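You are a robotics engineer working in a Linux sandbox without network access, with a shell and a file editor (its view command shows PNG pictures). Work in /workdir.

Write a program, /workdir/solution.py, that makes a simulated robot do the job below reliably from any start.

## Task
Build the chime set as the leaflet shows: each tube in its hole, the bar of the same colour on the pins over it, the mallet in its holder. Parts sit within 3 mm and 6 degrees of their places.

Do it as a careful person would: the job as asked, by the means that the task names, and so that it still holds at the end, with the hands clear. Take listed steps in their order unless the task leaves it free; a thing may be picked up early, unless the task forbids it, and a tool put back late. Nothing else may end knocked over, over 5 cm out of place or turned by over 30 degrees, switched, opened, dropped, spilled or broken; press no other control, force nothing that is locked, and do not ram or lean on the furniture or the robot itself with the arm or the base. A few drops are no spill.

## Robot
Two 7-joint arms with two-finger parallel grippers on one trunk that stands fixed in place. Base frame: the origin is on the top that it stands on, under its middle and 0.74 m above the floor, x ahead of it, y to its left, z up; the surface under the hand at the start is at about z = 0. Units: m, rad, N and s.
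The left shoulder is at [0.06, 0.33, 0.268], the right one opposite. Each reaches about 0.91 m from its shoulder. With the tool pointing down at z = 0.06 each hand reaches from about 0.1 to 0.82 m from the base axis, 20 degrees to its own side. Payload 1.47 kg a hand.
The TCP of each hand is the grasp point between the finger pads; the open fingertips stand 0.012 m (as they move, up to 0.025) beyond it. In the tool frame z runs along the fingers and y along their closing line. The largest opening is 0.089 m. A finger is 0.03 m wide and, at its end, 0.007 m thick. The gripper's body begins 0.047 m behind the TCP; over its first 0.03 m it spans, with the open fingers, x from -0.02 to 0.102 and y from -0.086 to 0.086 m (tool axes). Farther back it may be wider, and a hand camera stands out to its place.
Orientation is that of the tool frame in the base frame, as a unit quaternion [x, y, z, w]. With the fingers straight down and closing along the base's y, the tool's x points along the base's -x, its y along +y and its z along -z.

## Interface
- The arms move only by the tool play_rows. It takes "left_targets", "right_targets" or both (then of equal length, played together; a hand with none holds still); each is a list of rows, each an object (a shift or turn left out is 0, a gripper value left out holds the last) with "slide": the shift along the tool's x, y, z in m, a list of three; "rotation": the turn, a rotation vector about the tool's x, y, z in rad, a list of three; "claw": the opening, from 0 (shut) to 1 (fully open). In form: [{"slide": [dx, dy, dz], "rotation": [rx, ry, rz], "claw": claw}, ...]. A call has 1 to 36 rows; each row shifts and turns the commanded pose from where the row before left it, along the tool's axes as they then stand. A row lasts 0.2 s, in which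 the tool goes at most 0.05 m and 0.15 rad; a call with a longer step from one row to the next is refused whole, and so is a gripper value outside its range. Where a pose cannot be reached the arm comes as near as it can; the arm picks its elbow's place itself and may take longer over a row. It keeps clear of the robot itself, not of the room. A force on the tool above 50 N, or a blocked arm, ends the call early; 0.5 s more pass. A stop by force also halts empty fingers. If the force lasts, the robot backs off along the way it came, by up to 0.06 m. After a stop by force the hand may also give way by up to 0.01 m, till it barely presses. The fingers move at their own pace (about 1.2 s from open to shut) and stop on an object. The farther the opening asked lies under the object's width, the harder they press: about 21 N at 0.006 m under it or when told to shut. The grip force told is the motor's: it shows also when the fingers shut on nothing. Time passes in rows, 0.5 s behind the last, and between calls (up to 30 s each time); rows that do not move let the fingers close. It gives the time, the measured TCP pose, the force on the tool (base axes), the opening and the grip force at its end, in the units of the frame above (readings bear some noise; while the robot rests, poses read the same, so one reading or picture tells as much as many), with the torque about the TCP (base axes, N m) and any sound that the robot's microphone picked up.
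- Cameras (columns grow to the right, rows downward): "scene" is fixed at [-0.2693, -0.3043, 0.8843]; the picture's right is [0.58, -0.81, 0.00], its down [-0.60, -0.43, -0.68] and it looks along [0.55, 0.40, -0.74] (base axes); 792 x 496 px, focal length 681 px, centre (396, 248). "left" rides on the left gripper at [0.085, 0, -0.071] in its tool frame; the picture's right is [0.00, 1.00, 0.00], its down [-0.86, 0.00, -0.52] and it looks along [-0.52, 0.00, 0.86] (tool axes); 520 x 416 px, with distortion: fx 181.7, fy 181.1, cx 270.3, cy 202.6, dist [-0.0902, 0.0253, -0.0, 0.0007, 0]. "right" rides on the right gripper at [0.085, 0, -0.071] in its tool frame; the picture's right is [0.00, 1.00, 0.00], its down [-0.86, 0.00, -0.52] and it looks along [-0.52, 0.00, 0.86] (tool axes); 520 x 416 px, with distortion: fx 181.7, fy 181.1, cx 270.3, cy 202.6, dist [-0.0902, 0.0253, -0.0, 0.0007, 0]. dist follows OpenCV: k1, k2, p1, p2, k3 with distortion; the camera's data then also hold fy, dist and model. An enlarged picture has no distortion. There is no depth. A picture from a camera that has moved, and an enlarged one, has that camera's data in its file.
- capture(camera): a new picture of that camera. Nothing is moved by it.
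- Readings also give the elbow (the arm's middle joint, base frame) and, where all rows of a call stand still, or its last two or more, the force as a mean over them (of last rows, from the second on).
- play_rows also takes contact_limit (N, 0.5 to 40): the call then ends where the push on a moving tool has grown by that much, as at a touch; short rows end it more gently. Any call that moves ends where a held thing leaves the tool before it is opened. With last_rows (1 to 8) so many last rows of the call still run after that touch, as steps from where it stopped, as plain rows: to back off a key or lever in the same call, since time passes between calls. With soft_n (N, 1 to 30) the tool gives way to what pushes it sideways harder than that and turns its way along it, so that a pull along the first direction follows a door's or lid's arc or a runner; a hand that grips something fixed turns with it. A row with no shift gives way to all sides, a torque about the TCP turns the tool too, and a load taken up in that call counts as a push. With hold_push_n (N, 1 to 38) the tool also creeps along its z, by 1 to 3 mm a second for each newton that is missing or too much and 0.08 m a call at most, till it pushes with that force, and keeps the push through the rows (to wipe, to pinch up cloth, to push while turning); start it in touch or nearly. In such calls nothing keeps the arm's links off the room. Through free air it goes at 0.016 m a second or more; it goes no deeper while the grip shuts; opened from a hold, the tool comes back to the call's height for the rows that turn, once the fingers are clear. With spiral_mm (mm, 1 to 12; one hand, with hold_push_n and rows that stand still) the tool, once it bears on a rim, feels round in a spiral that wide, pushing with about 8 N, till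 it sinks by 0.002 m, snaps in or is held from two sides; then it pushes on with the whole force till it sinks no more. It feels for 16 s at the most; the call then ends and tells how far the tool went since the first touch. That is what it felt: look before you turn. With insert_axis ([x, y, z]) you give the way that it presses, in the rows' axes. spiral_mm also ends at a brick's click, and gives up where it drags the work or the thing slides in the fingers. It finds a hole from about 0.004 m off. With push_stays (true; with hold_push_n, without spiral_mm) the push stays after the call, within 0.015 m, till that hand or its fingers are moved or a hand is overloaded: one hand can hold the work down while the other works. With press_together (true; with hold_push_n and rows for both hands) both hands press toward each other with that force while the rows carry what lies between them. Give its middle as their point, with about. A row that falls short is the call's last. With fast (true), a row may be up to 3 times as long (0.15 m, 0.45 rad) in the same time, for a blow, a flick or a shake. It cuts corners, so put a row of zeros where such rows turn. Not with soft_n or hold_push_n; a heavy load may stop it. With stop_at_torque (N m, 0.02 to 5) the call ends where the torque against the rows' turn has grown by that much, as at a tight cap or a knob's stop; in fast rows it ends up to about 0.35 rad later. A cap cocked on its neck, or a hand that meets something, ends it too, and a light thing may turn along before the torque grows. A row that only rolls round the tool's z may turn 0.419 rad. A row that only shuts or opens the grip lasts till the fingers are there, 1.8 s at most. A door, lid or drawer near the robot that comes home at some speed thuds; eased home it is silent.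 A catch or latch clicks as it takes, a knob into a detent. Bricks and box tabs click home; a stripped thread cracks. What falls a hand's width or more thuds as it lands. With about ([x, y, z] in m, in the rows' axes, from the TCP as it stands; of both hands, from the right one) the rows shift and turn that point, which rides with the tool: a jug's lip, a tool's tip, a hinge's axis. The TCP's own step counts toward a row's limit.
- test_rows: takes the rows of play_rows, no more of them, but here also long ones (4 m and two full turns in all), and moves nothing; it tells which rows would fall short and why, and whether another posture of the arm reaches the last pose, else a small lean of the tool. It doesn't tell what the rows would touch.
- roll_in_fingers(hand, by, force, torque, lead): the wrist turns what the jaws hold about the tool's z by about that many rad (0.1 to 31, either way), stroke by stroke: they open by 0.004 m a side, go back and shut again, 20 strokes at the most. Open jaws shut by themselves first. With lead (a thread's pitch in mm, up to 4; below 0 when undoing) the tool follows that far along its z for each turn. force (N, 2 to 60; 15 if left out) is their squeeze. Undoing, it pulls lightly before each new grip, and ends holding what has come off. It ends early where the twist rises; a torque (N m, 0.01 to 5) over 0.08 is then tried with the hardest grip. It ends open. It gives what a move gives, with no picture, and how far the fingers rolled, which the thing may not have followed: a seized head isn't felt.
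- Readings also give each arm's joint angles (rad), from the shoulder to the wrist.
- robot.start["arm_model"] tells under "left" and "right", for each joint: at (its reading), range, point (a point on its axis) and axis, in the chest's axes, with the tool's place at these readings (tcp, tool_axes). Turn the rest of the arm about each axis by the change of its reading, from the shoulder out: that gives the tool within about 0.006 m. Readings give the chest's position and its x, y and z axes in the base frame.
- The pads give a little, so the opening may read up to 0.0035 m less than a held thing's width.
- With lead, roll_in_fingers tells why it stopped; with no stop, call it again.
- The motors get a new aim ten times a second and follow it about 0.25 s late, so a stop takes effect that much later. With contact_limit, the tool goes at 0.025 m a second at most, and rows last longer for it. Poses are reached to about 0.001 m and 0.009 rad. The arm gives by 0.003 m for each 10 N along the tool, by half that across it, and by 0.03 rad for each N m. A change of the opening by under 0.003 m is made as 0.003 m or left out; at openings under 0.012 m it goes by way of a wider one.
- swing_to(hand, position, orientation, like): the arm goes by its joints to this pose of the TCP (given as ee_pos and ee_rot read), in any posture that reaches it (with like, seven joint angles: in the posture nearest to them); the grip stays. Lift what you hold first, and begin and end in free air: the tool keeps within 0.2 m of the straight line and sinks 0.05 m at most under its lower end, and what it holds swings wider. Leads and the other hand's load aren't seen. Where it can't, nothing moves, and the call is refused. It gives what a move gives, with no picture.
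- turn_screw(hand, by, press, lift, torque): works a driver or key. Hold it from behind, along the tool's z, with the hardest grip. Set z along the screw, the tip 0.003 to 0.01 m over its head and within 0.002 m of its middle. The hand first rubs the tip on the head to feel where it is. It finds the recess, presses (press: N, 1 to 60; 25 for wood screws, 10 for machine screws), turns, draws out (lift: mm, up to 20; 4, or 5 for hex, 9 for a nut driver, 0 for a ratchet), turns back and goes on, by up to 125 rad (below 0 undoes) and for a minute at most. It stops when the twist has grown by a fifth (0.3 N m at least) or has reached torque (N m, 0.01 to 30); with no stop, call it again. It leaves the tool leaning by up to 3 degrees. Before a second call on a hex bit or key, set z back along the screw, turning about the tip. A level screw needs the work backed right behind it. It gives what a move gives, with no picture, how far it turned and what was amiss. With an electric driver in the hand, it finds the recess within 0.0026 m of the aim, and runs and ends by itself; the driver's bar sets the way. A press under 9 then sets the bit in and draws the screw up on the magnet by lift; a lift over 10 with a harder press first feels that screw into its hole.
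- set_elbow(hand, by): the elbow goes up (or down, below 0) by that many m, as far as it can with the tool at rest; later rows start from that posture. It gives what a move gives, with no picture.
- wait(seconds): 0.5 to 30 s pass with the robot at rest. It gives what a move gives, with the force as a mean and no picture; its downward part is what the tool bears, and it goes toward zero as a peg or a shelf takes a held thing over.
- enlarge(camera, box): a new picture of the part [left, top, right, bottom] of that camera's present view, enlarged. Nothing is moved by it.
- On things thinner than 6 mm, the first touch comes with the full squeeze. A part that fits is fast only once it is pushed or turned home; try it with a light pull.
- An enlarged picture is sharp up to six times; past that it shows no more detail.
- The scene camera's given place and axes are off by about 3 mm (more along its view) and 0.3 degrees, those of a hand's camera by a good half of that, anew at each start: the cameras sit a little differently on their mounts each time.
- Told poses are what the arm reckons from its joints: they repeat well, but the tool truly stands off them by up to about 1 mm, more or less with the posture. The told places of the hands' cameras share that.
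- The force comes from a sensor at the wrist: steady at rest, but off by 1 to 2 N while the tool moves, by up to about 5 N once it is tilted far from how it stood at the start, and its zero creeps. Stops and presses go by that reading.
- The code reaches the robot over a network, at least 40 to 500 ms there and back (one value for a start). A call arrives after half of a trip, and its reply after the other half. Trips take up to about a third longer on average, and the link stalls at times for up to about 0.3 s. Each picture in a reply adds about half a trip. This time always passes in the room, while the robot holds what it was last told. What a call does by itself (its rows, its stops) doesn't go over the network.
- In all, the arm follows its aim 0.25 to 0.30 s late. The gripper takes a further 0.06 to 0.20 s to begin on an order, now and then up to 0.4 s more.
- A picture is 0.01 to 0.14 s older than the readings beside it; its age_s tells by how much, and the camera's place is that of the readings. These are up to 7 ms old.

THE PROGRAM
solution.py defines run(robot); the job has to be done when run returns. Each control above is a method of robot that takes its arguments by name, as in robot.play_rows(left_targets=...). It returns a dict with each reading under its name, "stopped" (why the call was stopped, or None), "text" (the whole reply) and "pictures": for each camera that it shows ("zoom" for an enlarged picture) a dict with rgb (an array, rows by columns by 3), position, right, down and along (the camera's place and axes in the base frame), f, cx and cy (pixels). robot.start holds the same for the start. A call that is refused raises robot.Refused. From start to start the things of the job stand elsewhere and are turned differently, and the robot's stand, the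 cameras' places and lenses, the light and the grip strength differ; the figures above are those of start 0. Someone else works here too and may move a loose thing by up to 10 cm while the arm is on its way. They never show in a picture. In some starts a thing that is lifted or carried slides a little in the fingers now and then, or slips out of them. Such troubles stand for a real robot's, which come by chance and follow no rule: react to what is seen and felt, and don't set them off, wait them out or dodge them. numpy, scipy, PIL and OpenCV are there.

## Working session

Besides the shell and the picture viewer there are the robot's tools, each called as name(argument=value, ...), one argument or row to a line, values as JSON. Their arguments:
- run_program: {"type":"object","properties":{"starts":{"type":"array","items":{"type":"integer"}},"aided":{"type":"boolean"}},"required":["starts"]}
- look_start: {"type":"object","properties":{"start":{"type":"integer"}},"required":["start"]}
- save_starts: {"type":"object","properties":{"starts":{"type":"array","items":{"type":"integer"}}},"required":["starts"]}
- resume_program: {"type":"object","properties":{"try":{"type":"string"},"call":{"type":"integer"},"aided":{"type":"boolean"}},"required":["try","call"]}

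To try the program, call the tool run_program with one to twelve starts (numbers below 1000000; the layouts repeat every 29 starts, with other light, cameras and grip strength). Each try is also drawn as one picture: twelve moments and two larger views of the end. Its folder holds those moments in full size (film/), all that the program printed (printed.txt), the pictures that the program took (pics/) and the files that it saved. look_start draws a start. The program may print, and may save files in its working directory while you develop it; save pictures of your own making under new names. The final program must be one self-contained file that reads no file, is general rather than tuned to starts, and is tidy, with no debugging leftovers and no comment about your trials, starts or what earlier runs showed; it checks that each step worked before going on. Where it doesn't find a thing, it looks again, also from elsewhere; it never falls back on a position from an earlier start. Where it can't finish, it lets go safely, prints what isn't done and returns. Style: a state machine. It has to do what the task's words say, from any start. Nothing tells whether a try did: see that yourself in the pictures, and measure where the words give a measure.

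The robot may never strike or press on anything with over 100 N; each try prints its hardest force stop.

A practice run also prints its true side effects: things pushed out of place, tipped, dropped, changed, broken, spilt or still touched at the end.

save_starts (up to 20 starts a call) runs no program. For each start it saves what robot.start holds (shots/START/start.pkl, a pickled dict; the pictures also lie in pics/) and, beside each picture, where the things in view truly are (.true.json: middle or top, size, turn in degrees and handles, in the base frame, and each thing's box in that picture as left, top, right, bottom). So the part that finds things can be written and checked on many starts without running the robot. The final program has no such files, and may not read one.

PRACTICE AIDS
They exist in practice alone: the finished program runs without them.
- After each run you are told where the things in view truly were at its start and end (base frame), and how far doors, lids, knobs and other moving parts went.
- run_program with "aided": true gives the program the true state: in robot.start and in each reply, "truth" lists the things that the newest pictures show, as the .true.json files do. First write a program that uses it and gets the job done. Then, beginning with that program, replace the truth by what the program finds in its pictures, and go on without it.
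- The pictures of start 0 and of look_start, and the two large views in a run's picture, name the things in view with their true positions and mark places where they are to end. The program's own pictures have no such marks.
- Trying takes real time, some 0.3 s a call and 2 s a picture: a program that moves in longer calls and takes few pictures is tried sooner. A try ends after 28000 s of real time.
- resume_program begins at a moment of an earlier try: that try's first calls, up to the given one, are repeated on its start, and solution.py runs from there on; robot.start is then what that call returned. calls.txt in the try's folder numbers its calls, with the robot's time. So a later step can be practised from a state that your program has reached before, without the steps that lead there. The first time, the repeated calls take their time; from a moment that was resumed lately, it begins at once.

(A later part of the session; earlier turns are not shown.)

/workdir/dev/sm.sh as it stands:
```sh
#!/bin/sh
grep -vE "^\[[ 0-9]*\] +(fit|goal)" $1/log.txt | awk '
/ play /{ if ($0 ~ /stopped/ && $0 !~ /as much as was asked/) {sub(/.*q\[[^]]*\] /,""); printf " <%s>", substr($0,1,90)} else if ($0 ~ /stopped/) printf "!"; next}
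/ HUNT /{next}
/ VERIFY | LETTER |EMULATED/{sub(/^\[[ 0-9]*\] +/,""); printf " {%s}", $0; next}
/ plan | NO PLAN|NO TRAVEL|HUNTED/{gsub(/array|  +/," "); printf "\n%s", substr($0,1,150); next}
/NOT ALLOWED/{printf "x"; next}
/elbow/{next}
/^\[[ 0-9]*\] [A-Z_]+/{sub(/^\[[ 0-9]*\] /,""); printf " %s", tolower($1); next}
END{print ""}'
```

run_program(
  starts=[203,204,205,206,207,208,209,210,211,212,213,214],
)

```text
start 203: the program ran to its end; ended at 439 s after 324 calls; force stops 0; side effects: none; picture: runs/032_start203/film.png
truly, at the start (base frame, m): resonator tube middle [0.208, -0.071, 0.05], turned 141.0 degrees; chime bar middle [0.285, 0.457, 0.025], turned -90.0 degrees; resonator tube middle [0.352, -0.027, 0.045], turned -29.0 degrees; chime bar middle [0.285, 0.369, 0.025], turned -90.0 degrees; resonator tube middle [0.279, -0.126, 0.041], turned -46.0 degrees; chime bar middle [0.285, 0.545, 0.025], turned -90.0 degrees; resonator tube middle [0.168, -0.013, 0.024], turned -28.0 degrees; chime bar middle [0.285, 0.413, 0.025], turned -90.0 degrees; resonator tube middle [0.419, -0.12, 0.014], turned 78.0 degrees; chime bar middle [0.285, 0.501, 0.025], turned -90.0 degrees; chime mallet middle [0.34, -0.17, 0.101], turned -90.0 degrees; sliding door middle [0.54, 0.169, 0.301], slid to 0.97 (shut 0.0, open 0.97); chime set leaflet middle [0.456, 0.18, 0.149], turned -90.0 degrees; chime frame middle [0.285, 0.177, 0.064], turned -90.0 degrees; chime work board middle [0.285, 0.18, 0.026], turned -90.0 degrees
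truly, at the end (base frame, m): resonator tube middle [0.286, 0.278, 0.061], turned 123.0 degrees; chime bar middle [0.285, 0.278, 0.107], turned -90.0 degrees; resonator tube middle [0.286, 0.233, 0.065], turned -89.0 degrees; chime bar middle [0.285, 0.233, 0.107], turned -90.0 degrees; resonator tube middle [0.285, 0.188, 0.069], turned -85.0 degrees; chime bar middle [0.286, 0.188, 0.107], turned -91.0 degrees; resonator tube middle [0.286, 0.143, 0.074], turned -108.0 degrees; chime bar middle [0.285, 0.143, 0.107], turned -90.0 degrees; resonator tube middle [0.286, 0.099, 0.077], turned -7.0 degrees; chime bar middle [0.286, 0.098, 0.107], turned -90.0 degrees; chime mallet middle [0.334, 0.039, 0.146], turned -120.0 degrees; chime frame middle [0.285, 0.177, 0.064], turned -90.0 degrees; sliding door middle [0.54, 0.169, 0.301], slid to 0.97 (shut 0.0, open 0.97); chime set leaflet middle [0.456, 0.18, 0.149], turned -90.0 degrees; chime work board middle [0.285, 0.18, 0.026], turned -90.0 degrees
truly, parts that move: sliding door slides from 0 (shut) to 970 (open) mm: 970 at the start, 970 to 970 on the way, 970 at the end
The chime set is built.

start 204: the program ran to its end; ended at 619 s after 382 calls; force stops 0; side effects: none; picture: runs/032_start204/film.png
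truly, at the start (base frame, m): resonator tube middle [0.17, -0.12, 0.05], turned -152.0 degrees; chime bar middle [0.235, 0.407, 0.025], turned -90.0 degrees; resonator tube middle [0.285, -0.07, 0.045], turned -90.0 degrees; chime bar middle [0.235, 0.319, 0.025], turned -90.0 degrees; resonator tube middle [0.15, -0.238, 0.041], turned 135.0 degrees; chime bar middle [0.235, 0.495, 0.025], turned -90.0 degrees; resonator tube middle [0.324, -0.126, 0.036], turned -127.0 degrees; chime bar middle [0.235, 0.363, 0.025], turned -90.0 degrees; resonator tube middle [0.233, -0.121, 0.033], turned -88.0 degrees; chime bar middle [0.235, 0.451, 0.025], turned -90.0 degrees; chime mallet middle [0.29, -0.22, 0.101], turned -90.0 degrees; sliding door middle [0.49, 0.119, 0.301], slid to 0.97 (shut 0.0, open 0.97); chime set leaflet middle [0.405, 0.13, 0.149], turned -90.0 degrees; chime frame middle [0.235, 0.127, 0.064], turned -90.0 degrees; chime work board middle [0.235, 0.13, 0.026], turned -90.0 degrees
truly, at the end (base frame, m): resonator tube middle [0.235, 0.229, 0.061], turned -175.0 degrees; chime bar middle [0.234, 0.227, 0.107], turned -90.0 degrees; resonator tube middle [0.235, 0.183, 0.065], turned -135.0 degrees; chime bar middle [0.235, 0.183, 0.107], turned -90.0 degrees; resonator tube middle [0.235, 0.138, 0.069], turned 75.0 degrees; chime bar middle [0.235, 0.138, 0.107], turned -90.0 degrees; resonator tube middle [0.235, 0.093, 0.074], turned -142.0 degrees; chime bar middle [0.235, 0.093, 0.107], turned -90.0 degrees; resonator tube middle [0.235, 0.047, 0.077], turned -134.0 degrees; chime bar middle [0.235, 0.048, 0.107], turned -90.0 degrees; chime mallet middle [0.286, -0.012, 0.146], turned -105.0 degrees; sliding door middle [0.49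, 0.119, 0.301], slid to 0.97 (shut 0.0, open 0.97); chime set leaflet middle [0.405, 0.13, 0.149], turned -90.0 degrees; chime frame middle [0.235, 0.127, 0.064], turned -90.0 degrees
truly, parts that move: sliding door slides from 0 (shut) to 970 (open) mm: 970 at the start, 970 to 970 on the way, 970 at the end
The chime set is built.

start 205: the program ran to its end; ended at 585 s after 438 calls; force stops 0; side effects: none; picture: runs/032_start205/film.png
truly, at the start (base frame, m): resonator tube middle [0.149, -0.1, 0.05], turned -90.0 degrees; chime bar middle [0.235, 0.407, 0.025], turned -90.0 degrees; resonator tube middle [0.285, -0.07, 0.045], turned -90.0 degrees; chime bar middle [0.235, 0.319, 0.025], turned -90.0 degrees; resonator tube middle [0.12, -0.23, 0.029], turned 123.0 degrees; chime bar middle [0.235, 0.495, 0.025], turned -90.0 degrees; resonator tube middle [0.238, -0.055, 0.036], turned -174.0 degrees; chime bar middle [0.235, 0.363, 0.025], turned -90.0 degrees; resonator tube middle [0.087, -0.03, 0.014], turned 83.0 degrees; chime bar middle [0.235, 0.451, 0.025], turned -90.0 degrees; chime mallet middle [0.29, -0.22, 0.101], turned -90.0 degrees; sliding door middle [0.49, 0.119, 0.301], slid to 0.97 (shut 0.0, open 0.97); chime set leaflet middle [0.408, 0.13, 0.149], turned -91.0 degrees; chime frame middle [0.235, 0.127, 0.064], turned -90.0 degrees; chime work board middle [0.235, 0.13, 0.026], turned -90.0 degrees
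truly, at the end (base frame, m): resonator tube middle [0.235, 0.228, 0.061], turned 0.0 degrees; chime bar middle [0.235, 0.228, 0.107], turned -90.0 degrees; resonator tube middle [0.235, 0.184, 0.065], turned -141.0 degrees; chime bar middle [0.235, 0.182, 0.107], turned -90.0 degrees; resonator tube middle [0.235, 0.138, 0.069], turned 82.0 degrees; chime bar middle [0.235, 0.138, 0.107], turned -90.0 degrees; resonator tube middle [0.235, 0.092, 0.074], turned 171.0 degrees; chime bar middle [0.235, 0.093, 0.107], turned -90.0 degrees; resonator tube middle [0.235, 0.047, 0.077], turned -166.0 degrees; chime bar middle [0.235, 0.048, 0.107], turned -90.0 degrees; chime mallet middle [0.286, -0.01, 0.146], turned 178.0 degrees; sliding door middle [0.49, 0.119, 0.301], slid to 0.97 (shut 0.0, open 0.97); chime set leaflet middle [0.408, 0.13, 0.149], turned -91.0 degrees; chime frame middle [0.235, 0.127, 0.064], turned -90.0 degrees
truly, parts that move: sliding door slides from 0 (shut) to 970 (open) mm: 970 at the start, 970 to 970 on the way, 970 at the end
The chime set is built.

start 206: the program ran to its end; ended at 454 s after 330 calls; force stops 0; side effects: none; picture: runs/032_start206/film.png
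truly, at the start (base frame, m): resonator tube middle [0.136, -0.131, 0.05], turned 110.0 degrees; chime bar middle [0.235, 0.407, 0.025], turned -90.0 degrees; resonator tube middle [0.299, -0.093, 0.045], turned 150.0 degrees; chime bar middle [0.235, 0.319, 0.025], turned -90.0 degrees; resonator tube middle [0.241, -0.256, 0.041], turned -131.0 degrees; chime bar middle [0.235, 0.495, 0.025], turned -90.0 degrees; resonator tube middle [0.206, -0.124, 0.036], turned 41.0 degrees; chime bar middle [0.235, 0.363, 0.025], turned -90.0 degrees; resonator tube middle [0.144, -0.074, 0.033], turned -156.0 degrees; chime bar middle [0.235, 0.451, 0.025], turned -90.0 degrees; chime mallet middle [0.29, -0.22, 0.101], turned -90.0 degrees; sliding door middle [0.49, 0.119, 0.301], slid to 0.97 (shut 0.0, open 0.97); chime set leaflet middle [0.408, 0.129, 0.149], turned -90.0 degrees; chime frame middle [0.235, 0.127, 0.064], turned -90.0 degrees; chime work board middle [0.235, 0.13, 0.026], turned -90.0 degrees
truly, at the end (base frame, m): resonator tube middle [0.235, 0.228, 0.061], turned 53.0 degrees; chime bar middle [0.235, 0.228, 0.107], turned -90.0 degrees; resonator tube middle [0.235, 0.183, 0.065], turned 108.0 degrees; chime bar middle [0.235, 0.182, 0.107], turned -90.0 degrees; resonator tube middle [0.235, 0.138, 0.069], turned -117.0 degrees; chime bar middle [0.235, 0.137, 0.107], turned -90.0 degrees; resonator tube middle [0.235, 0.094, 0.074], turned -19.0 degrees; chime bar middle [0.235, 0.093, 0.107], turned -90.0 degrees; resonator tube middle [0.235, 0.047, 0.077], turned 131.0 degrees; chime bar middle [0.236, 0.048, 0.107], turned -90.0 degrees; chime mallet middle [0.285, -0.01, 0.146], turned 73.0 degrees; sliding door middle [0.49,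 0.119, 0.301], slid to 0.97 (shut 0.0, open 0.97); chime set leaflet middle [0.408, 0.129, 0.149], turned -90.0 degrees; chime frame middle [0.235, 0.127, 0.064], turned -90.0 degrees
truly, parts that move: sliding door slides from 0 (shut) to 970 (open) mm: 970 at the start, 970 to 970 on the way, 970 at the end
The chime set is built.

start 207: the program ran to its end; ended at 414 s after 335 calls; force stops 0; side effects: none; picture: runs/032_start207/film.png
truly, at the start (base frame, m): resonator tube middle [0.235, -0.08, 0.05], turned -90.0 degrees; chime bar middle [0.285, 0.457, 0.025], turned -90.0 degrees; resonator tube middle [0.303, -0.018, 0.045], turned -111.0 degrees; chime bar middle [0.285, 0.369, 0.025], turned -90.0 degrees; resonator tube middle [0.299, -0.231, 0.029], turned -125.0 degrees; chime bar middle [0.285, 0.545, 0.025], turned -90.0 degrees; resonator tube middle [0.159, 0.12, 0.014], turned -104.0 degrees; chime bar middle [0.285, 0.413, 0.025], turned -90.0 degrees; resonator tube middle [0.147, -0.056, 0.014], turned 88.0 degrees; chime bar middle [0.285, 0.501, 0.025], turned -90.0 degrees; chime mallet middle [0.34, -0.17, 0.101], turned -90.0 degrees; sliding door middle [0.54, 0.169, 0.301], slid to 0.97 (shut 0.0, open 0.97); chime set leaflet middle [0.456, 0.18, 0.149], turned -90.0 degrees; chime frame middle [0.285, 0.177, 0.064], turned -90.0 degrees; chime work board middle [0.285, 0.18, 0.026], turned -90.0 degrees
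truly, at the end (base frame, m): resonator tube middle [0.285, 0.278, 0.061], turned -102.0 degrees; chime bar middle [0.285, 0.278, 0.107], turned -90.0 degrees; resonator tube middle [0.285, 0.234, 0.065], turned -155.0 degrees; chime bar middle [0.285, 0.233, 0.107], turned -90.0 degrees; resonator tube middle [0.285, 0.188, 0.069], turned -141.0 degrees; chime bar middle [0.285, 0.188, 0.107], turned -90.0 degrees; resonator tube middle [0.286, 0.143, 0.074], turned 76.0 degrees; chime bar middle [0.285, 0.143, 0.107], turned -90.0 degrees; resonator tube middle [0.285, 0.098, 0.077], turned -180.0 degrees; chime bar middle [0.286, 0.099, 0.107], turned -90.0 degrees; chime mallet middle [0.337, 0.04, 0.146], turned -120.0 degrees; chime frame middle [0.285, 0.177, 0.064], turned -90.0 degrees; sliding door middle [0.54, 0.169, 0.301], slid to 0.97 (shut 0.0, open 0.97); chime set leaflet middle [0.456, 0.18, 0.149], turned -90.0 degrees; chime work board middle [0.285, 0.18, 0.026], turned -90.0 degrees
truly, parts that move: sliding door slides from 0 (shut) to 970 (open) mm: 970 at the start, 970 to 970 on the way, 970 at the end
The chime set is built.

start 208: the program ran to its end; ended at 485 s after 356 calls; force stops 0; side effects: none; picture: runs/032_start208/film.png
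truly, at the start (base frame, m): resonator tube middle [0.139, -0.104, 0.038], turned 75.0 degrees; chime bar middle [0.285, 0.407, 0.025], turned -90.0 degrees; resonator tube middle [0.362, -0.065, 0.045], turned -175.0 degrees; chime bar middle [0.285, 0.319, 0.025], turned -90.0 degrees; resonator tube middle [0.278, -0.213, 0.041], turned 111.0 degrees; chime bar middle [0.285, 0.495, 0.025], turned -90.0 degrees; resonator tube middle [0.194, -0.084, 0.036], turned 146.0 degrees; chime bar middle [0.285, 0.363, 0.025], turned -90.0 degrees; resonator tube middle [0.351, -0.136, 0.033], turned -112.0 degrees; chime bar middle [0.285, 0.451, 0.025], turned -90.0 degrees; chime mallet middle [0.34, -0.22, 0.101], turned -90.0 degrees; sliding door middle [0.54, 0.119, 0.301], slid to 0.97 (shut 0.0, open 0.97); chime set leaflet middle [0.456, 0.13, 0.149], turned -90.0 degrees; chime frame middle [0.285, 0.127, 0.064], turned -90.0 degrees; chime work board middle [0.285, 0.13, 0.026], turned -90.0 degrees
truly, at the end (base frame, m): resonator tube middle [0.285, 0.227, 0.061], turned -14.0 degrees; chime bar middle [0.285, 0.227, 0.107], turned -90.0 degrees; resonator tube middle [0.285, 0.183, 0.065], turned 125.0 degrees; chime bar middle [0.285, 0.182, 0.107], turned -90.0 degrees; resonator tube middle [0.285, 0.139, 0.069], turned 94.0 degrees; chime bar middle [0.286, 0.138, 0.107], turned -90.0 degrees; resonator tube middle [0.285, 0.092, 0.074], turned 85.0 degrees; chime bar middle [0.285, 0.093, 0.107], turned -90.0 degrees; resonator tube middle [0.286, 0.048, 0.077], turned -162.0 degrees; chime bar middle [0.286, 0.047, 0.107], turned -90.0 degrees; chime mallet middle [0.336, -0.011, 0.146], turned 128.0 degrees; chime frame middle [0.285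, 0.127, 0.064], turned -90.0 degrees; sliding door middle [0.54, 0.119, 0.301], slid to 0.97 (shut 0.0, open 0.97); chime set leaflet middle [0.456, 0.13, 0.149], turned -90.0 degrees
truly, parts that move: sliding door slides from 0 (shut) to 970 (open) mm: 970 at the start, 970 to 970 on the way, 970 at the end
The chime set is built.

start 209: the program ran to its end; ended at 859 s after 600 calls; force stops 0; side effects: none; picture: runs/032_start209/film.png
truly, at the start (base frame, m): resonator tube middle [0.235, -0.13, 0.05], turned -90.0 degrees; chime bar middle [0.285, 0.407, 0.025], turned -90.0 degrees; resonator tube middle [0.362, -0.071, 0.045], turned 73.0 degrees; chime bar middle [0.285, 0.319, 0.025], turned -90.0 degrees; resonator tube middle [0.219, -0.241, 0.041], turned -125.0 degrees; chime bar middle [0.285, 0.495, 0.025], turned -90.0 degrees; resonator tube middle [0.372, -0.125, 0.036], turned 174.0 degrees; chime bar middle [0.285, 0.363, 0.025], turned -90.0 degrees; resonator tube middle [0.421, -0.203, 0.014], turned 113.0 degrees; chime bar middle [0.285, 0.451, 0.025], turned -90.0 degrees; chime mallet middle [0.34, -0.22, 0.101], turned -90.0 degrees; sliding door middle [0.54, 0.119, 0.301], slid to 0.97 (shut 0.0, open 0.97); chime set leaflet middle [0.458, 0.137, 0.149], turned -90.0 degrees; chime frame middle [0.285, 0.127, 0.064], turned -90.0 degrees; chime work board middle [0.285, 0.13, 0.026], turned -90.0 degrees
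truly, at the end (base frame, m): resonator tube middle [0.286, 0.229, 0.061], turned -124.0 degrees; chime bar middle [0.285, 0.23, 0.107], turned -90.0 degrees; chime bar middle [0.285, 0.185, 0.107], turned -91.0 degrees; resonator tube middle [0.285, 0.14, 0.069], turned -166.0 degrees; chime bar middle [0.285, 0.14, 0.107], turned -90.0 degrees; resonator tube middle [0.284, 0.095, 0.074], turned 159.0 degrees; chime bar middle [0.285, 0.095, 0.107], turned -91.0 degrees; resonator tube middle [0.284, 0.05, 0.077], turned -172.0 degrees; chime bar middle [0.284, 0.049, 0.107], turned -90.0 degrees; chime mallet middle [0.333, -0.009, 0.146], turned -150.0 degrees; chime frame middle [0.285, 0.129, 0.064], turned -90.0 degrees; chime set leaflet middle [0.458, 0.137, 0.149], turned -90.0 degrees; sliding door middle [0.54, 0.119, 0.301], slid to 0.97 (shut 0.0, open 0.97)
truly, parts that move: sliding door slides from 0 (shut) to 970 (open) mm: 970 at the start, 970 to 970 on the way, 970 at the end
The chime set is built.

start 210: the program ran to its end; ended at 669 s after 501 calls; force stops 0; side effects: none; picture: runs/032_start210/film.png
truly, at the start (base frame, m): resonator tube middle [0.154, -0.117, 0.038], turned -14.0 degrees; chime bar middle [0.285, 0.407, 0.025], turned -90.0 degrees; resonator tube middle [0.357, -0.056, 0.045], turned 175.0 degrees; chime bar middle [0.285, 0.319, 0.025], turned -90.0 degrees; resonator tube middle [0.2, -0.244, 0.041], turned -16.0 degrees; chime bar middle [0.285, 0.495, 0.025], turned -90.0 degrees; resonator tube middle [0.148, 0.063, 0.014], turned -90.0 degrees; chime bar middle [0.285, 0.363, 0.025], turned -90.0 degrees; resonator tube middle [0.148, 0.106, 0.014], turned 92.0 degrees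; chime bar middle [0.285, 0.451, 0.025], turned -90.0 degrees; chime mallet middle [0.34, -0.22, 0.101], turned -90.0 degrees; sliding door middle [0.54, 0.119, 0.301], slid to 0.97 (shut 0.0, open 0.97); chime set leaflet middle [0.456, 0.13, 0.149], turned -90.0 degrees; chime frame middle [0.285, 0.127, 0.064], turned -90.0 degrees; chime work board middle [0.285, 0.13, 0.026], turned -90.0 degrees
truly, at the end (base frame, m): resonator tube middle [0.286, 0.227, 0.061], turned -56.0 degrees; chime bar middle [0.285, 0.228, 0.107], turned -90.0 degrees; resonator tube middle [0.285, 0.182, 0.065], turned 107.0 degrees; chime bar middle [0.285, 0.183, 0.107], turned -90.0 degrees; resonator tube middle [0.285, 0.138, 0.069], turned -57.0 degrees; chime bar middle [0.285, 0.138, 0.107], turned -90.0 degrees; resonator tube middle [0.284, 0.092, 0.074], turned 171.0 degrees; chime bar middle [0.285, 0.093, 0.107], turned -90.0 degrees; resonator tube middle [0.286, 0.048, 0.077], turned 137.0 degrees; chime bar middle [0.285, 0.048, 0.107], turned -90.0 degrees; chime mallet middle [0.335, -0.012, 0.146], turned -119.0 degrees; chime frame middle [0.285, 0.127, 0.064], turned -90.0 degrees; sliding door middle [0.54, 0.119, 0.301], slid to 0.97 (shut 0.0, open 0.97); chime set leaflet middle [0.456, 0.13, 0.149], turned -90.0 degrees
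truly, parts that move: sliding door slides from 0 (shut) to 970 (open) mm: 970 at the start, 970 to 970 on the way, 970 at the end
The chime set is built.

start 211: the program ran to its end; ended at 539 s after 360 calls; force stops 0; side effects: none; picture: runs/032_start211/film.png
truly, at the start (base frame, m): resonator tube middle [0.167, -0.065, 0.038], turned -15.0 degrees; chime bar middle [0.285, 0.457, 0.025], turned -90.0 degrees; resonator tube middle [0.356, -0.042, 0.045], turned 61.0 degrees; chime bar middle [0.285, 0.369, 0.025], turned -90.0 degrees; resonator tube middle [0.266, -0.238, 0.029], turned -17.0 degrees; chime bar middle [0.285, 0.545, 0.025], turned -90.0 degrees; resonator tube middle [0.401, -0.121, 0.024], turned -43.0 degrees; chime bar middle [0.285, 0.413, 0.025], turned -90.0 degrees; resonator tube middle [0.256, -0.03, 0.033], turned 18.0 degrees; chime bar middle [0.285, 0.501, 0.025], turned -90.0 degrees; chime mallet middle [0.34, -0.17, 0.101], turned -90.0 degrees; sliding door middle [0.54, 0.169, 0.301], slid to 0.97 (shut 0.0, open 0.97); chime set leaflet middle [0.456, 0.18, 0.149], turned -90.0 degrees; chime frame middle [0.285, 0.177, 0.064], turned -90.0 degrees; chime work board middle [0.285, 0.18, 0.026], turned -90.0 degrees
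truly, at the end (base frame, m): resonator tube middle [0.285, 0.279, 0.061], turned -44.0 degrees; chime bar middle [0.286, 0.278, 0.107], turned -90.0 degrees; resonator tube middle [0.285, 0.233, 0.065], turned -2.0 degrees; chime bar middle [0.285, 0.233, 0.107], turned -90.0 degrees; resonator tube middle [0.286, 0.188, 0.069], turned -21.0 degrees; chime bar middle [0.286, 0.188, 0.107], turned -90.0 degrees; resonator tube middle [0.285, 0.142, 0.074], turned -91.0 degrees; chime bar middle [0.285, 0.143, 0.107], turned -90.0 degrees; resonator tube middle [0.286, 0.097, 0.077], turned -37.0 degrees; chime bar middle [0.285, 0.098, 0.107], turned -90.0 degrees; chime mallet middle [0.335, 0.039, 0.146], turned -120.0 degrees; chime frame middle [0.285, 0.177, 0.064], turned -90.0 degrees; sliding door middle [0.54, 0.169, 0.301], slid to 0.97 (shut 0.0, open 0.97); chime set leaflet middle [0.456, 0.18, 0.149], turned -90.0 degrees; chime work board middle [0.285, 0.18, 0.026], turned -90.0 degrees
truly, parts that move: sliding door slides from 0 (shut) to 970 (open) mm: 970 at the start, 970 to 970 on the way, 970 at the end
The chime set is built.

start 212: the program ran to its end; ended at 687 s after 508 calls; force stops 0; side effects: none; picture: runs/032_start212/film.png
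truly, at the start (base frame, m): resonator tube middle [0.201, -0.105, 0.05], turned 57.0 degrees; chime bar middle [0.285, 0.407, 0.025], turned -90.0 degrees; resonator tube middle [0.305, -0.057, 0.045], turned 18.0 degrees; chime bar middle [0.285, 0.319, 0.025], turned -90.0 degrees; resonator tube middle [0.261, -0.285, 0.029], turned 135.0 degrees; chime bar middle [0.285, 0.495, 0.025], turned -90.0 degrees; resonator tube middle [0.139, 0.163, 0.014], turned 67.0 degrees; chime bar middle [0.285, 0.363, 0.025], turned -90.0 degrees; resonator tube middle [0.271, -0.114, 0.033], turned 28.0 degrees; chime bar middle [0.285, 0.451, 0.025], turned -90.0 degrees; chime mallet middle [0.34, -0.22, 0.101], turned -90.0 degrees; sliding door middle [0.54, 0.119, 0.301], slid to 0.97 (shut 0.0, open 0.97); chime set leaflet middle [0.456, 0.13, 0.149], turned -90.0 degrees; chime frame middle [0.285, 0.127, 0.064], turned -90.0 degrees; chime work board middle [0.285, 0.13, 0.026], turned -90.0 degrees
truly, at the end (base frame, m): resonator tube middle [0.286, 0.227, 0.061], turned -13.0 degrees; chime bar middle [0.286, 0.228, 0.107], turned -90.0 degrees; resonator tube middle [0.285, 0.183, 0.065], turned -28.0 degrees; chime bar middle [0.285, 0.182, 0.107], turned -90.0 degrees; resonator tube middle [0.286, 0.139, 0.069], turned 133.0 degrees; chime bar middle [0.285, 0.138, 0.107], turned -91.0 degrees; resonator tube middle [0.286, 0.094, 0.074], turned 95.0 degrees; chime bar middle [0.285, 0.093, 0.107], turned -90.0 degrees; resonator tube middle [0.286, 0.048, 0.077], turned -17.0 degrees; chime bar middle [0.286, 0.048, 0.107], turned -90.0 degrees; chime mallet middle [0.334, -0.011, 0.146], turned -175.0 degrees; chime frame middle [0.285, 0.127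, 0.064], turned -90.0 degrees; sliding door middle [0.54, 0.119, 0.301], slid to 0.97 (shut 0.0, open 0.97); chime set leaflet middle [0.456, 0.13, 0.149], turned -90.0 degrees
truly, parts that move: sliding door slides from 0 (shut) to 970 (open) mm: 970 at the start, 970 to 970 on the way, 970 at the end
The chime set is built.

start 213: the program ran to its end; ended at 461 s after 303 calls; force stops 0; side effects: none; picture: runs/032_start213/film.png
truly, at the start (base frame, m): resonator tube middle [0.206, -0.106, 0.05], turned 80.0 degrees; chime bar middle [0.285, 0.407, 0.025], turned -90.0 degrees; resonator tube middle [0.331, -0.083, 0.045], turned -14.0 degrees; chime bar middle [0.285, 0.319, 0.025], turned -90.0 degrees; resonator tube middle [0.163, -0.165, 0.029], turned 20.0 degrees; chime bar middle [0.285, 0.495, 0.025], turned -90.0 degrees; resonator tube middle [0.402, -0.211, 0.024], turned -168.0 degrees; chime bar middle [0.285, 0.363, 0.025], turned -90.0 degrees; resonator tube middle [0.318, -0.179, 0.033], turned -84.0 degrees; chime bar middle [0.285, 0.451, 0.025], turned -90.0 degrees; chime mallet middle [0.34, -0.22, 0.101], turned -90.0 degrees; sliding door middle [0.54, 0.119, 0.301], slid to 0.97 (shut 0.0, open 0.97); chime set leaflet middle [0.456, 0.13, 0.149], turned -90.0 degrees; chime frame middle [0.285, 0.127, 0.064], turned -90.0 degrees; chime work board middle [0.285, 0.13, 0.026], turned -90.0 degrees
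truly, at the end (base frame, m): resonator tube middle [0.286, 0.229, 0.061], turned 35.0 degrees; chime bar middle [0.286, 0.228, 0.107], turned -90.0 degrees; resonator tube middle [0.285, 0.184, 0.065], turned -60.0 degrees; chime bar middle [0.285, 0.183, 0.107], turned -90.0 degrees; resonator tube middle [0.286, 0.139, 0.069], turned -19.0 degrees; chime bar middle [0.285, 0.138, 0.107], turned -90.0 degrees; resonator tube middle [0.285, 0.094, 0.074], turned -172.0 degrees; chime bar middle [0.285, 0.093, 0.107], turned -90.0 degrees; resonator tube middle [0.285, 0.049, 0.077], turned 1.0 degrees; chime bar middle [0.285, 0.048, 0.107], turned -90.0 degrees; chime mallet middle [0.334, -0.011, 0.146], turned -168.0 degrees; chime frame middle [0.285, 0.127, 0.064], turned -90.0 degrees; sliding door middle [0.54, 0.119, 0.301], slid to 0.97 (shut 0.0, open 0.97); chime set leaflet middle [0.456, 0.13, 0.149], turned -90.0 degrees
truly, parts that move: sliding door slides from 0 (shut) to 970 (open) mm: 970 at the start, 970 to 970 on the way, 970 at the end
The chime set is built.

start 214: the program crashed; ended at 230 s after 149 calls; force stops 0; side effects: chime tube g is still touched; picture: runs/032_start214/film.png
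truly, at the start (base frame, m): resonator tube middle [0.186, -0.212, 0.05], turned 110.0 degrees; chime bar middle [0.285, 0.307, 0.025], turned -90.0 degrees; resonator tube middle [0.335, -0.17, 0.045], turned -90.0 degrees; chime bar middle [0.285, 0.219, 0.025], turned -90.0 degrees; resonator tube middle [0.167, -0.289, 0.029], turned 40.0 degrees; chime bar middle [0.285, 0.395, 0.025], turned -90.0 degrees; resonator tube middle [0.438, -0.333, 0.014], turned 68.0 degrees; chime bar middle [0.285, 0.263, 0.025], turned -90.0 degrees; resonator tube middle [0.302, -0.219, 0.033], turned -95.0 degrees; chime bar middle [0.285, 0.351, 0.025], turned -90.0 degrees; chime mallet middle [0.34, -0.32, 0.101], turned -90.0 degrees; sliding door middle [0.54, 0.019, 0.301], slid to 0.97 (shut 0.0, open 0.97); chime set leaflet middle [0.456, 0.03, 0.149], turned -90.0 degrees; chime frame middle [0.285, 0.027, 0.064], turned -90.0 degrees; chime work board middle [0.285, 0.03, 0.026], turned -90.0 degrees
truly, at the end (base frame, m): resonator tube middle [0.285, 0.128, 0.061], turned 93.0 degrees; chime bar middle [0.285, 0.307, 0.025], turned -90.0 degrees; resonator tube middle [0.286, 0.083, 0.065], turned -135.0 degrees; chime bar middle [0.285, 0.219, 0.025], turned -90.0 degrees; resonator tube middle [0.286, 0.038, 0.069], turned 13.0 degrees; chime bar middle [0.285, 0.395, 0.025], turned -90.0 degrees; resonator tube middle [0.216, -0.225, 0.04], turned -5.0 degrees; chime bar middle [0.285, 0.263, 0.025], turned -90.0 degrees; resonator tube middle [0.286, -0.051, 0.077], turned -124.0 degrees; chime bar middle [0.285, 0.351, 0.025], turned -90.0 degrees; chime mallet middle [0.34, -0.32, 0.101], turned -90.0 degrees; chime work board middle [0.285,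 0.03, 0.026], turned -90.0 degrees; chime frame middle [0.285, 0.027, 0.064], turned -90.0 degrees; chime set leaflet middle [0.456, 0.03, 0.149], turned -90.0 degrees; iron middle [0.38, 0.84, 0.156], turned -90.0 degrees
truly, parts that move: sliding door slides from 0 (shut) to 970 (open) mm: 970 at the start, 970 to 970 on the way, 970 at the end
Traceback (most recent call last):
  File "solution.py", line 1832, in run
    Job(robot).run()
    ~~~~~~~~~~~~~~^^
  File "solution.py", line 1915, in _run
    state = state()
  File "solution.py", line 1756, in lower
    arm.play([shifted(tool, height * Z) for height in heights], contact_limit=7)
    ~~~~~~~~^^^^^^^^^^^^^^^^^^^^^^^^^^^^^^^^^^^^^^^^^^^^^^^^^^^^^^^^^^^^^^^^^^^^
  File "solution.py", line 1851, in play
    s = _play(self, rows, gap, **o)
  File "solution.py", line 841, in play
    stopped = self.read(self.robot.play_rows(**{self.side + "_targets": rows_along(stretch, gap)}, **options))
                        ~~~~~~~~~~~~~~~~~~~~^^^^^^^^^^^^^^^^^^^^^^^^^^^^^^^^^^^^^^^^^^^^^^^^^^^^^^^^^^^^^^^^^
Refused: row 1 steps farther than a row can; nothing moved
```

```bash
cd /workdir && tail -45 runs/032_start214/log.txt | cut -c1-260; tail -8 runs/032_start214/calls.txt | cut -c1-400
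```

```text
[ 265  175]     play right n4  -> [ 175.4 -286.   106.6] [-164.9  -14.7   -0.2] gap30.0 F[-0.1 -0.2 -0.2] q[ 1.  -1.3 -0.8  3.1 -0.6  1.5  0.6] 
[ 265  175] CARRY yellow tube
[ 273  180]     play right n16  -> [288.3  37.9 171.1] [165.  -15.1   0. ] gap30.0 F[-0.1 -0.8 -0.6] q[ 1.5  0.  -0.6  2.2  0.3  1.1  1. ] 
[ 273  180] ALIGN yellow tube
[ 274  180]     fit v32 yellow tube q0.96 n85 [284.8  38.8 159.6] z[ 0.3  0.7 57.3] yaw-29.9 d[-1.1  0.2 -0.5]
[ 274  180]     fit v32 frame q0.93 n93 [284.8  38.7  86.4] z[ 0.  -0.  57.3] yaw0.1 d[-0.4  0.  -0.2]
[ 274  180] LOWER yellow tube
[ 274  180]   goal seat [288.2  37.7 115.8] [165.3 -14.9  -0.8] rise 56 held [-0.5  0.1 12. ] z[-14.8  -0.7 -55.4] yaw15.5
[ 276  181]     play right n1  -> [288.5  37.6 165.7] [165.3 -14.8  -0.8] gap30.0 F[-0.2 -0.4 -0.6] q[ 1.5  0.  -0.6  2.2  0.3  1.   1. ] 
[ 278  182]     play right n2 6 -> [288.2  37.7 160.8] [165.2 -14.8  -0.6] gap30.0 F[-0.2 -0.5 -0.7] q[ 1.5  0.  -0.6  2.2  0.3  1.   1. ] 
[ 279  183]     play right n1 6 -> [288.4  37.6 157.7] [165.2 -14.8  -0.6] gap30.0 F[-0.2 -0.5 -0.6] q[ 1.5  0.  -0.6  2.2  0.3  1.   1. ] 
[ 286  188]     play right n19 7 -> [287.7  37.5 115.2] [165.2 -14.8  -0.6] gap30.0 F[-0.3 -1.   1. ] q[ 1.5  0.1 -0.6  2.3  0.4  0.9  0.9] 
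[ 289  189]     play right n1  -> [287.7  37.5 115.2] [165.2 -14.8  -0.6] gap30.0 F[ 0.  -0.6  0.1] q[ 1.5  0.1 -0.6  2.3  0.4  0.9  0.9] 
[ 289  189] RELEASE yellow tube
[ 291  190]     play right n1  -> [287.6  37.5 115.1] [165.2 -14.8  -0.6] gap34.8 F[ 0.  -0.6 -0.4] q[ 1.5  0.1 -0.6  2.3  0.4  0.9  0.9] 
[ 293  192]     play right n4  -> [302.7  32.7 173.3] [165.3 -14.8  -0.8] gap34.8 F[-0.3 -0.5 -0.4] q[ 1.4  0.  -0.6  2.2  0.3  1.1  1. ] 
[ 294  192]     fit v33 yellow tube q0.89 n77 [285.7  38.5  98.3] z[-0.3  0.  57.3] yaw-29.9 d[ 0.9 -0.2 -0.1]
[ 294  192] CHOOSE yellow tube
[ 294  192]   state 5
[ 300  192]     NOT ALLOWED right [ 271.1 -218.    59.5] [150  60   0] right hand would fall short: row 4, 5, 6, 7 (row 4: joint 2, 4 at its end (1 is at the shoulder); short by 0.051 m and 0.0 rad; another posture of the arm reaches the last pose)
[ 302  192]     NOT ALLOWED right [ 236.1 -218.1   59.5] [150  60   0] right hand would fall short: row 4, 5, 6, 7 (row 4: joint 2, 4 at its end (1 is at the shoulder); short by 0.051 m and 0.0 rad; another posture of the arm reaches the last pose)
[ 305  192]     NOT ALLOWED right [ 271.4 -218.2   60.8] [-30 -53   0] right hand would fall short: row 6, 7, 9, 10, 11 (row 6: the arm would meet the robot's body; short by 0.038 m and 0.0 rad; another posture of the arm reaches the last pose)
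[ 307  192]     NOT ALLOWED right [ 242.3 -247.3   60.8] [-60 -53   0] right hand would fall short: row 6, 7, 9, 10, 11 (row 6: the arm would meet the robot's body; short by 0.038 m and 0.0 rad; another posture of the arm reaches the last pose)
[ 320  192]   plan green tube right lay down at[ 436.1 -334.4   30.4] [-107   23    4] w48/60 c2.1 m12 25.8s
[ 320  192] APPROACH green tube
[ 324  209]     play right n19  -> [ 424.9 -354.4   84.4] [-107.   23.    4.] gap59.9 F[ 0.1 -0.1 -1. ] q[ 1.2 -1.1 -1.6  2.6 -1.1  0.9 -0.8] 
[ 326  209]     fit v34 green tube q0.75 n59 [ 460.4 -339.1   16. ] z[ 54.2 -18.2   4. ] yaw64.5 d[-0.5  0.1 -0. ]
[ 326  209]     fit v34 green tube q0.76 n61 [ 460.7 -339.9   12.8] z[ 54.  -19.1   2.7] yaw65.8 d[-0.3 -0.8 -3.3]
[ 326  209] GRASP green tube
[ 327  211]     play right n2  -> [ 430.3 -345.1   57.7] [-106.9   23.     4.1] gap59.9 F[ 0.3 -0.3 -1.1] q[ 1.2 -1.1 -1.7  2.6 -1.2  0.8 -0.7] 
[ 330  213]     play right n6 6 -> [ 435.5 -335.6   32.8] [-106.9   22.9    4.2] gap59.9 F[ 0.2  0.  -1. ] q[ 1.3 -1.1 -1.8  2.6 -1.3  0.7 -0.7] 
[ 331  214]     play right n1 6 -> [ 435.7 -334.2   30.2] [-106.9   22.9    4.2] gap59.9 F[ 0.3 -0.2 -1. ] q[ 1.3 -1.1 -1.8  2.6 -1.3  0.7 -0.7] 
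[ 333  216]     play right n1  -> [ 435.5 -333.8   30.3] [-106.8   22.6    4.5] gap47.5 F[ 0.3 -0.1 -0.9] q[ 1.3 -1.1 -1.8  2.6 -1.3  0.7 -0.7] 
[ 336  218]     play right n4  -> [ 430.  -345.1   65.7] [-107.1   23.     4.3] gap47.5 F[ 0.2 -0.1 -1.3] q[ 1.2 -1.1 -1.6  2.6 -1.2  0.8 -0.7] 
[ 336  218] CARRY green tube
[ 353  224]     play right n24  -> [ 218.3 -224.5   58. ] [-179.9    0.1    4.5] gap47.5 F[ 0.2  0.2 -0.3] q[ 0.8 -0.7 -0.2  3.2 -0.3  0.8  0.9] 
[ 353  224] ALIGN green tube
[ 354  224]     fit v35 green tube q0.57 n38 [ 212.9 -249.8   43. ] z[  0.5 -57.1   4.2] yaw-29.9 d[-2.4 -0.1 -0.7]
[ 354  224]     fit v35 green tube q0.72 n39 [ 212.7 -249.2   42.8] z[  0.4 -57.2   4.1] yaw-166.4 
[ 354  224] LOWER green tube
[ 354  224]   goal lay down [ 213.7 -225.4   44.1] [-178.5   24.     4.9] rise 16 held [-5.6 23.4 17.1] z[ 0.3 57.3  0.4] yaw-179.0
[ 357  227]     play right n3  -> [ 216.5 -224.3   56.3] [-179.3    9.     4.5] gap47.5 F[ 0.1  0.1 -0.6] q[ 1.6 -1.7 -1.3  3.2 -1.5  1.8  1.6] 
[ 359  228]     play right n3 6 -> [ 217.3 -223.5   56.6] [-179.3    9.5    4.7] gap47.5 F[ 0.1  0.1 -0.6] q[ 1.7 -1.9 -1.4  3.2 -1.6  2.   1.6] 
[ 360  229]     play right n4 6 -> [ 218.1 -223.1   56.5] [-179.2   10.1    4.9] gap47.5 F[ 0.2  0.4 -0.6] q[ 1.7 -1.9 -1.4  3.2 -1.6  2.   1.6] 
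[ 361  229] bias [(array([ 0.2,  0.7, -1.4]), array([ 0. , -0.1, -0.1])), (array([-0.1, -1.9,  3. ]), array([-0., -0., -0.]))] frame [284.8  38.7  86.4] z[ 0.  -0.  57.3] yaw0.1
141 215.9 s play_rows
142 217.6 s play_rows
143 218.8 s test_rows
144 224.4 s play_rows
145 224.8 s enlarge
146 227.2 s play_rows
147 228.2 s play_rows
148 229.3 s play_rows
```

```bash
cd /workdir && cat dev/sq.sh; dev/sq.sh runs/032_start209 | grep -v "no easy plan" | cut -c1-220
```

```text
#!/bin/sh
# like sm.sh but without uneventful picks; repeated NO TRAVEL lines are folded
/workdir/dev/sm.sh $1 | sed -E 's/approach grasp carry align lower!? release( e)? choose/OK/; s/ [0-9.]+s / /; s/x{4,}/xxxx/g; s/stopped in row [0-9]+ \([a-z ]+\): //g; s/; the commanded pose is now[^>]*//g' | grep -vE "seat at.* OKx*$" | awk '/NO TRAVEL|NO PLAN/{k=substr($0,13,50); if (k in seen) next; seen[k]=1} {print}'
 find_frame survey choose
[ 133 80] plan red tube right seat at[ 235. -128.1 98. ] [-135 0 0] w30/42 c0.0 m12 approach grasp carry align lower! align lower release choose
[ 290 179] plan blue tube right lay down at[ 407.6 -200. 31.9] [-160 5 15] w25/37 c3.1 m12 OKxxxx
[ 348 217] plan blue tube left stand up at[ 215.8 -142.7 44.5] [ 90 -26 0] w30/42 c0.9 m12 OK
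[ 462 299] plan orange bar left seat at[284.2 326.2 42.4] [180 0 14] w26/38 c4.3 m12 approach grasp carry <the held thing left the tool> recover {VERIFY v52 n4 orange bar q0.87 3}
[ 532 345] HUNTED orange bar [ -0.3 117.1 98. ] z[ 0.1 19.5 53.9] yaw179.4 [] [] choose
[ 533 345] NO PLAN orange bar [283.9 257.7 98. ] z[ 0.1 19.5 53.9] yaw179.5 0.7s
[ 541 345] plan orange bar left RESCUE push [-52. 0.4 -0. ] at[369.4 251.7 120.1] [ 90 -11 0] c1.4 approach push recover {VERIFY v60 n4 orange bar q0.83 1}
[ 615 403] HUNTED orange bar [ -3.4 118.6 93.6] z[ -0.7 -14.6 55.4] yaw-180.0 [] [] choose
[ 617 403] plan orange bar left seat at[204.9 259.4 108.6] [-180 -14 -1] w26/38 c8.4 m12 approach grasp carry align lower align lower align recover {VERIFY v73 n4 orange bar q0.88 1}
[ 716 476] HUNTED orange bar [ 1.5 25.1 98.1] z[-4.6 57.1 -0.2] yaw-175.4 [] [] choose
[ 717 476] NO PLAN orange bar [285.9 165.8 98.1] z[-4.7 57.1 -0.2] yaw-175.3 1.1s
[ 722 476] plan orange bar left RESCUE aside [-52. 0.4 -0. ] at[286.1 163.4 125. ] [-175 0 0] c2.0 approach grasp carry set_down! recover {VERIFY v82 n4 orange bar q0.93 0}
[ 794 535] HUNTED orange bar [ 1.2 27. 98.1] z[-4.7 57.1 0.2] yaw-175.3 [] [] choose
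[ 795 535] NO PLAN orange bar [285.6 167.6 98.1] z[-4.8 57.1 0.2] yaw-175.2 1.2s
[ 805 535] plan orange bar left RESCUE aside [-52. 0.4 -0. ] at[265.8 163.4 125. ] [-175 0 0] c3.0 approach grasp carry set_down! recoverxx {VERIFY v91 n4 orange bar q0.90 149}
[ 903 619] HUNTED orange bar [ -67.3 -269.3 17.3] z[-0.2 0. 57.3] yaw7.5 [] [] choose
[ 947 660] plan orange bar left seat at[ 217.6 -128.7 38.1] [-172 0 0] w26/38 c2.2 m12 approach grasp carry align {LETTER orange bar 0.04} carry align hand_over carry align lower release choose
[1081 790] plan mallet right seat at[ 340. -217.5 186.2] [-165 0 0] w24/36 c0.0 m12 approach grasp carry align lower nestle release choose
[1112 821] plan mallet right seat at[328.4 -7.5 231.1] [-135 0 0] w24/36 c0.0 m12 approach grasp carry align lower nestle release choose check finish
```

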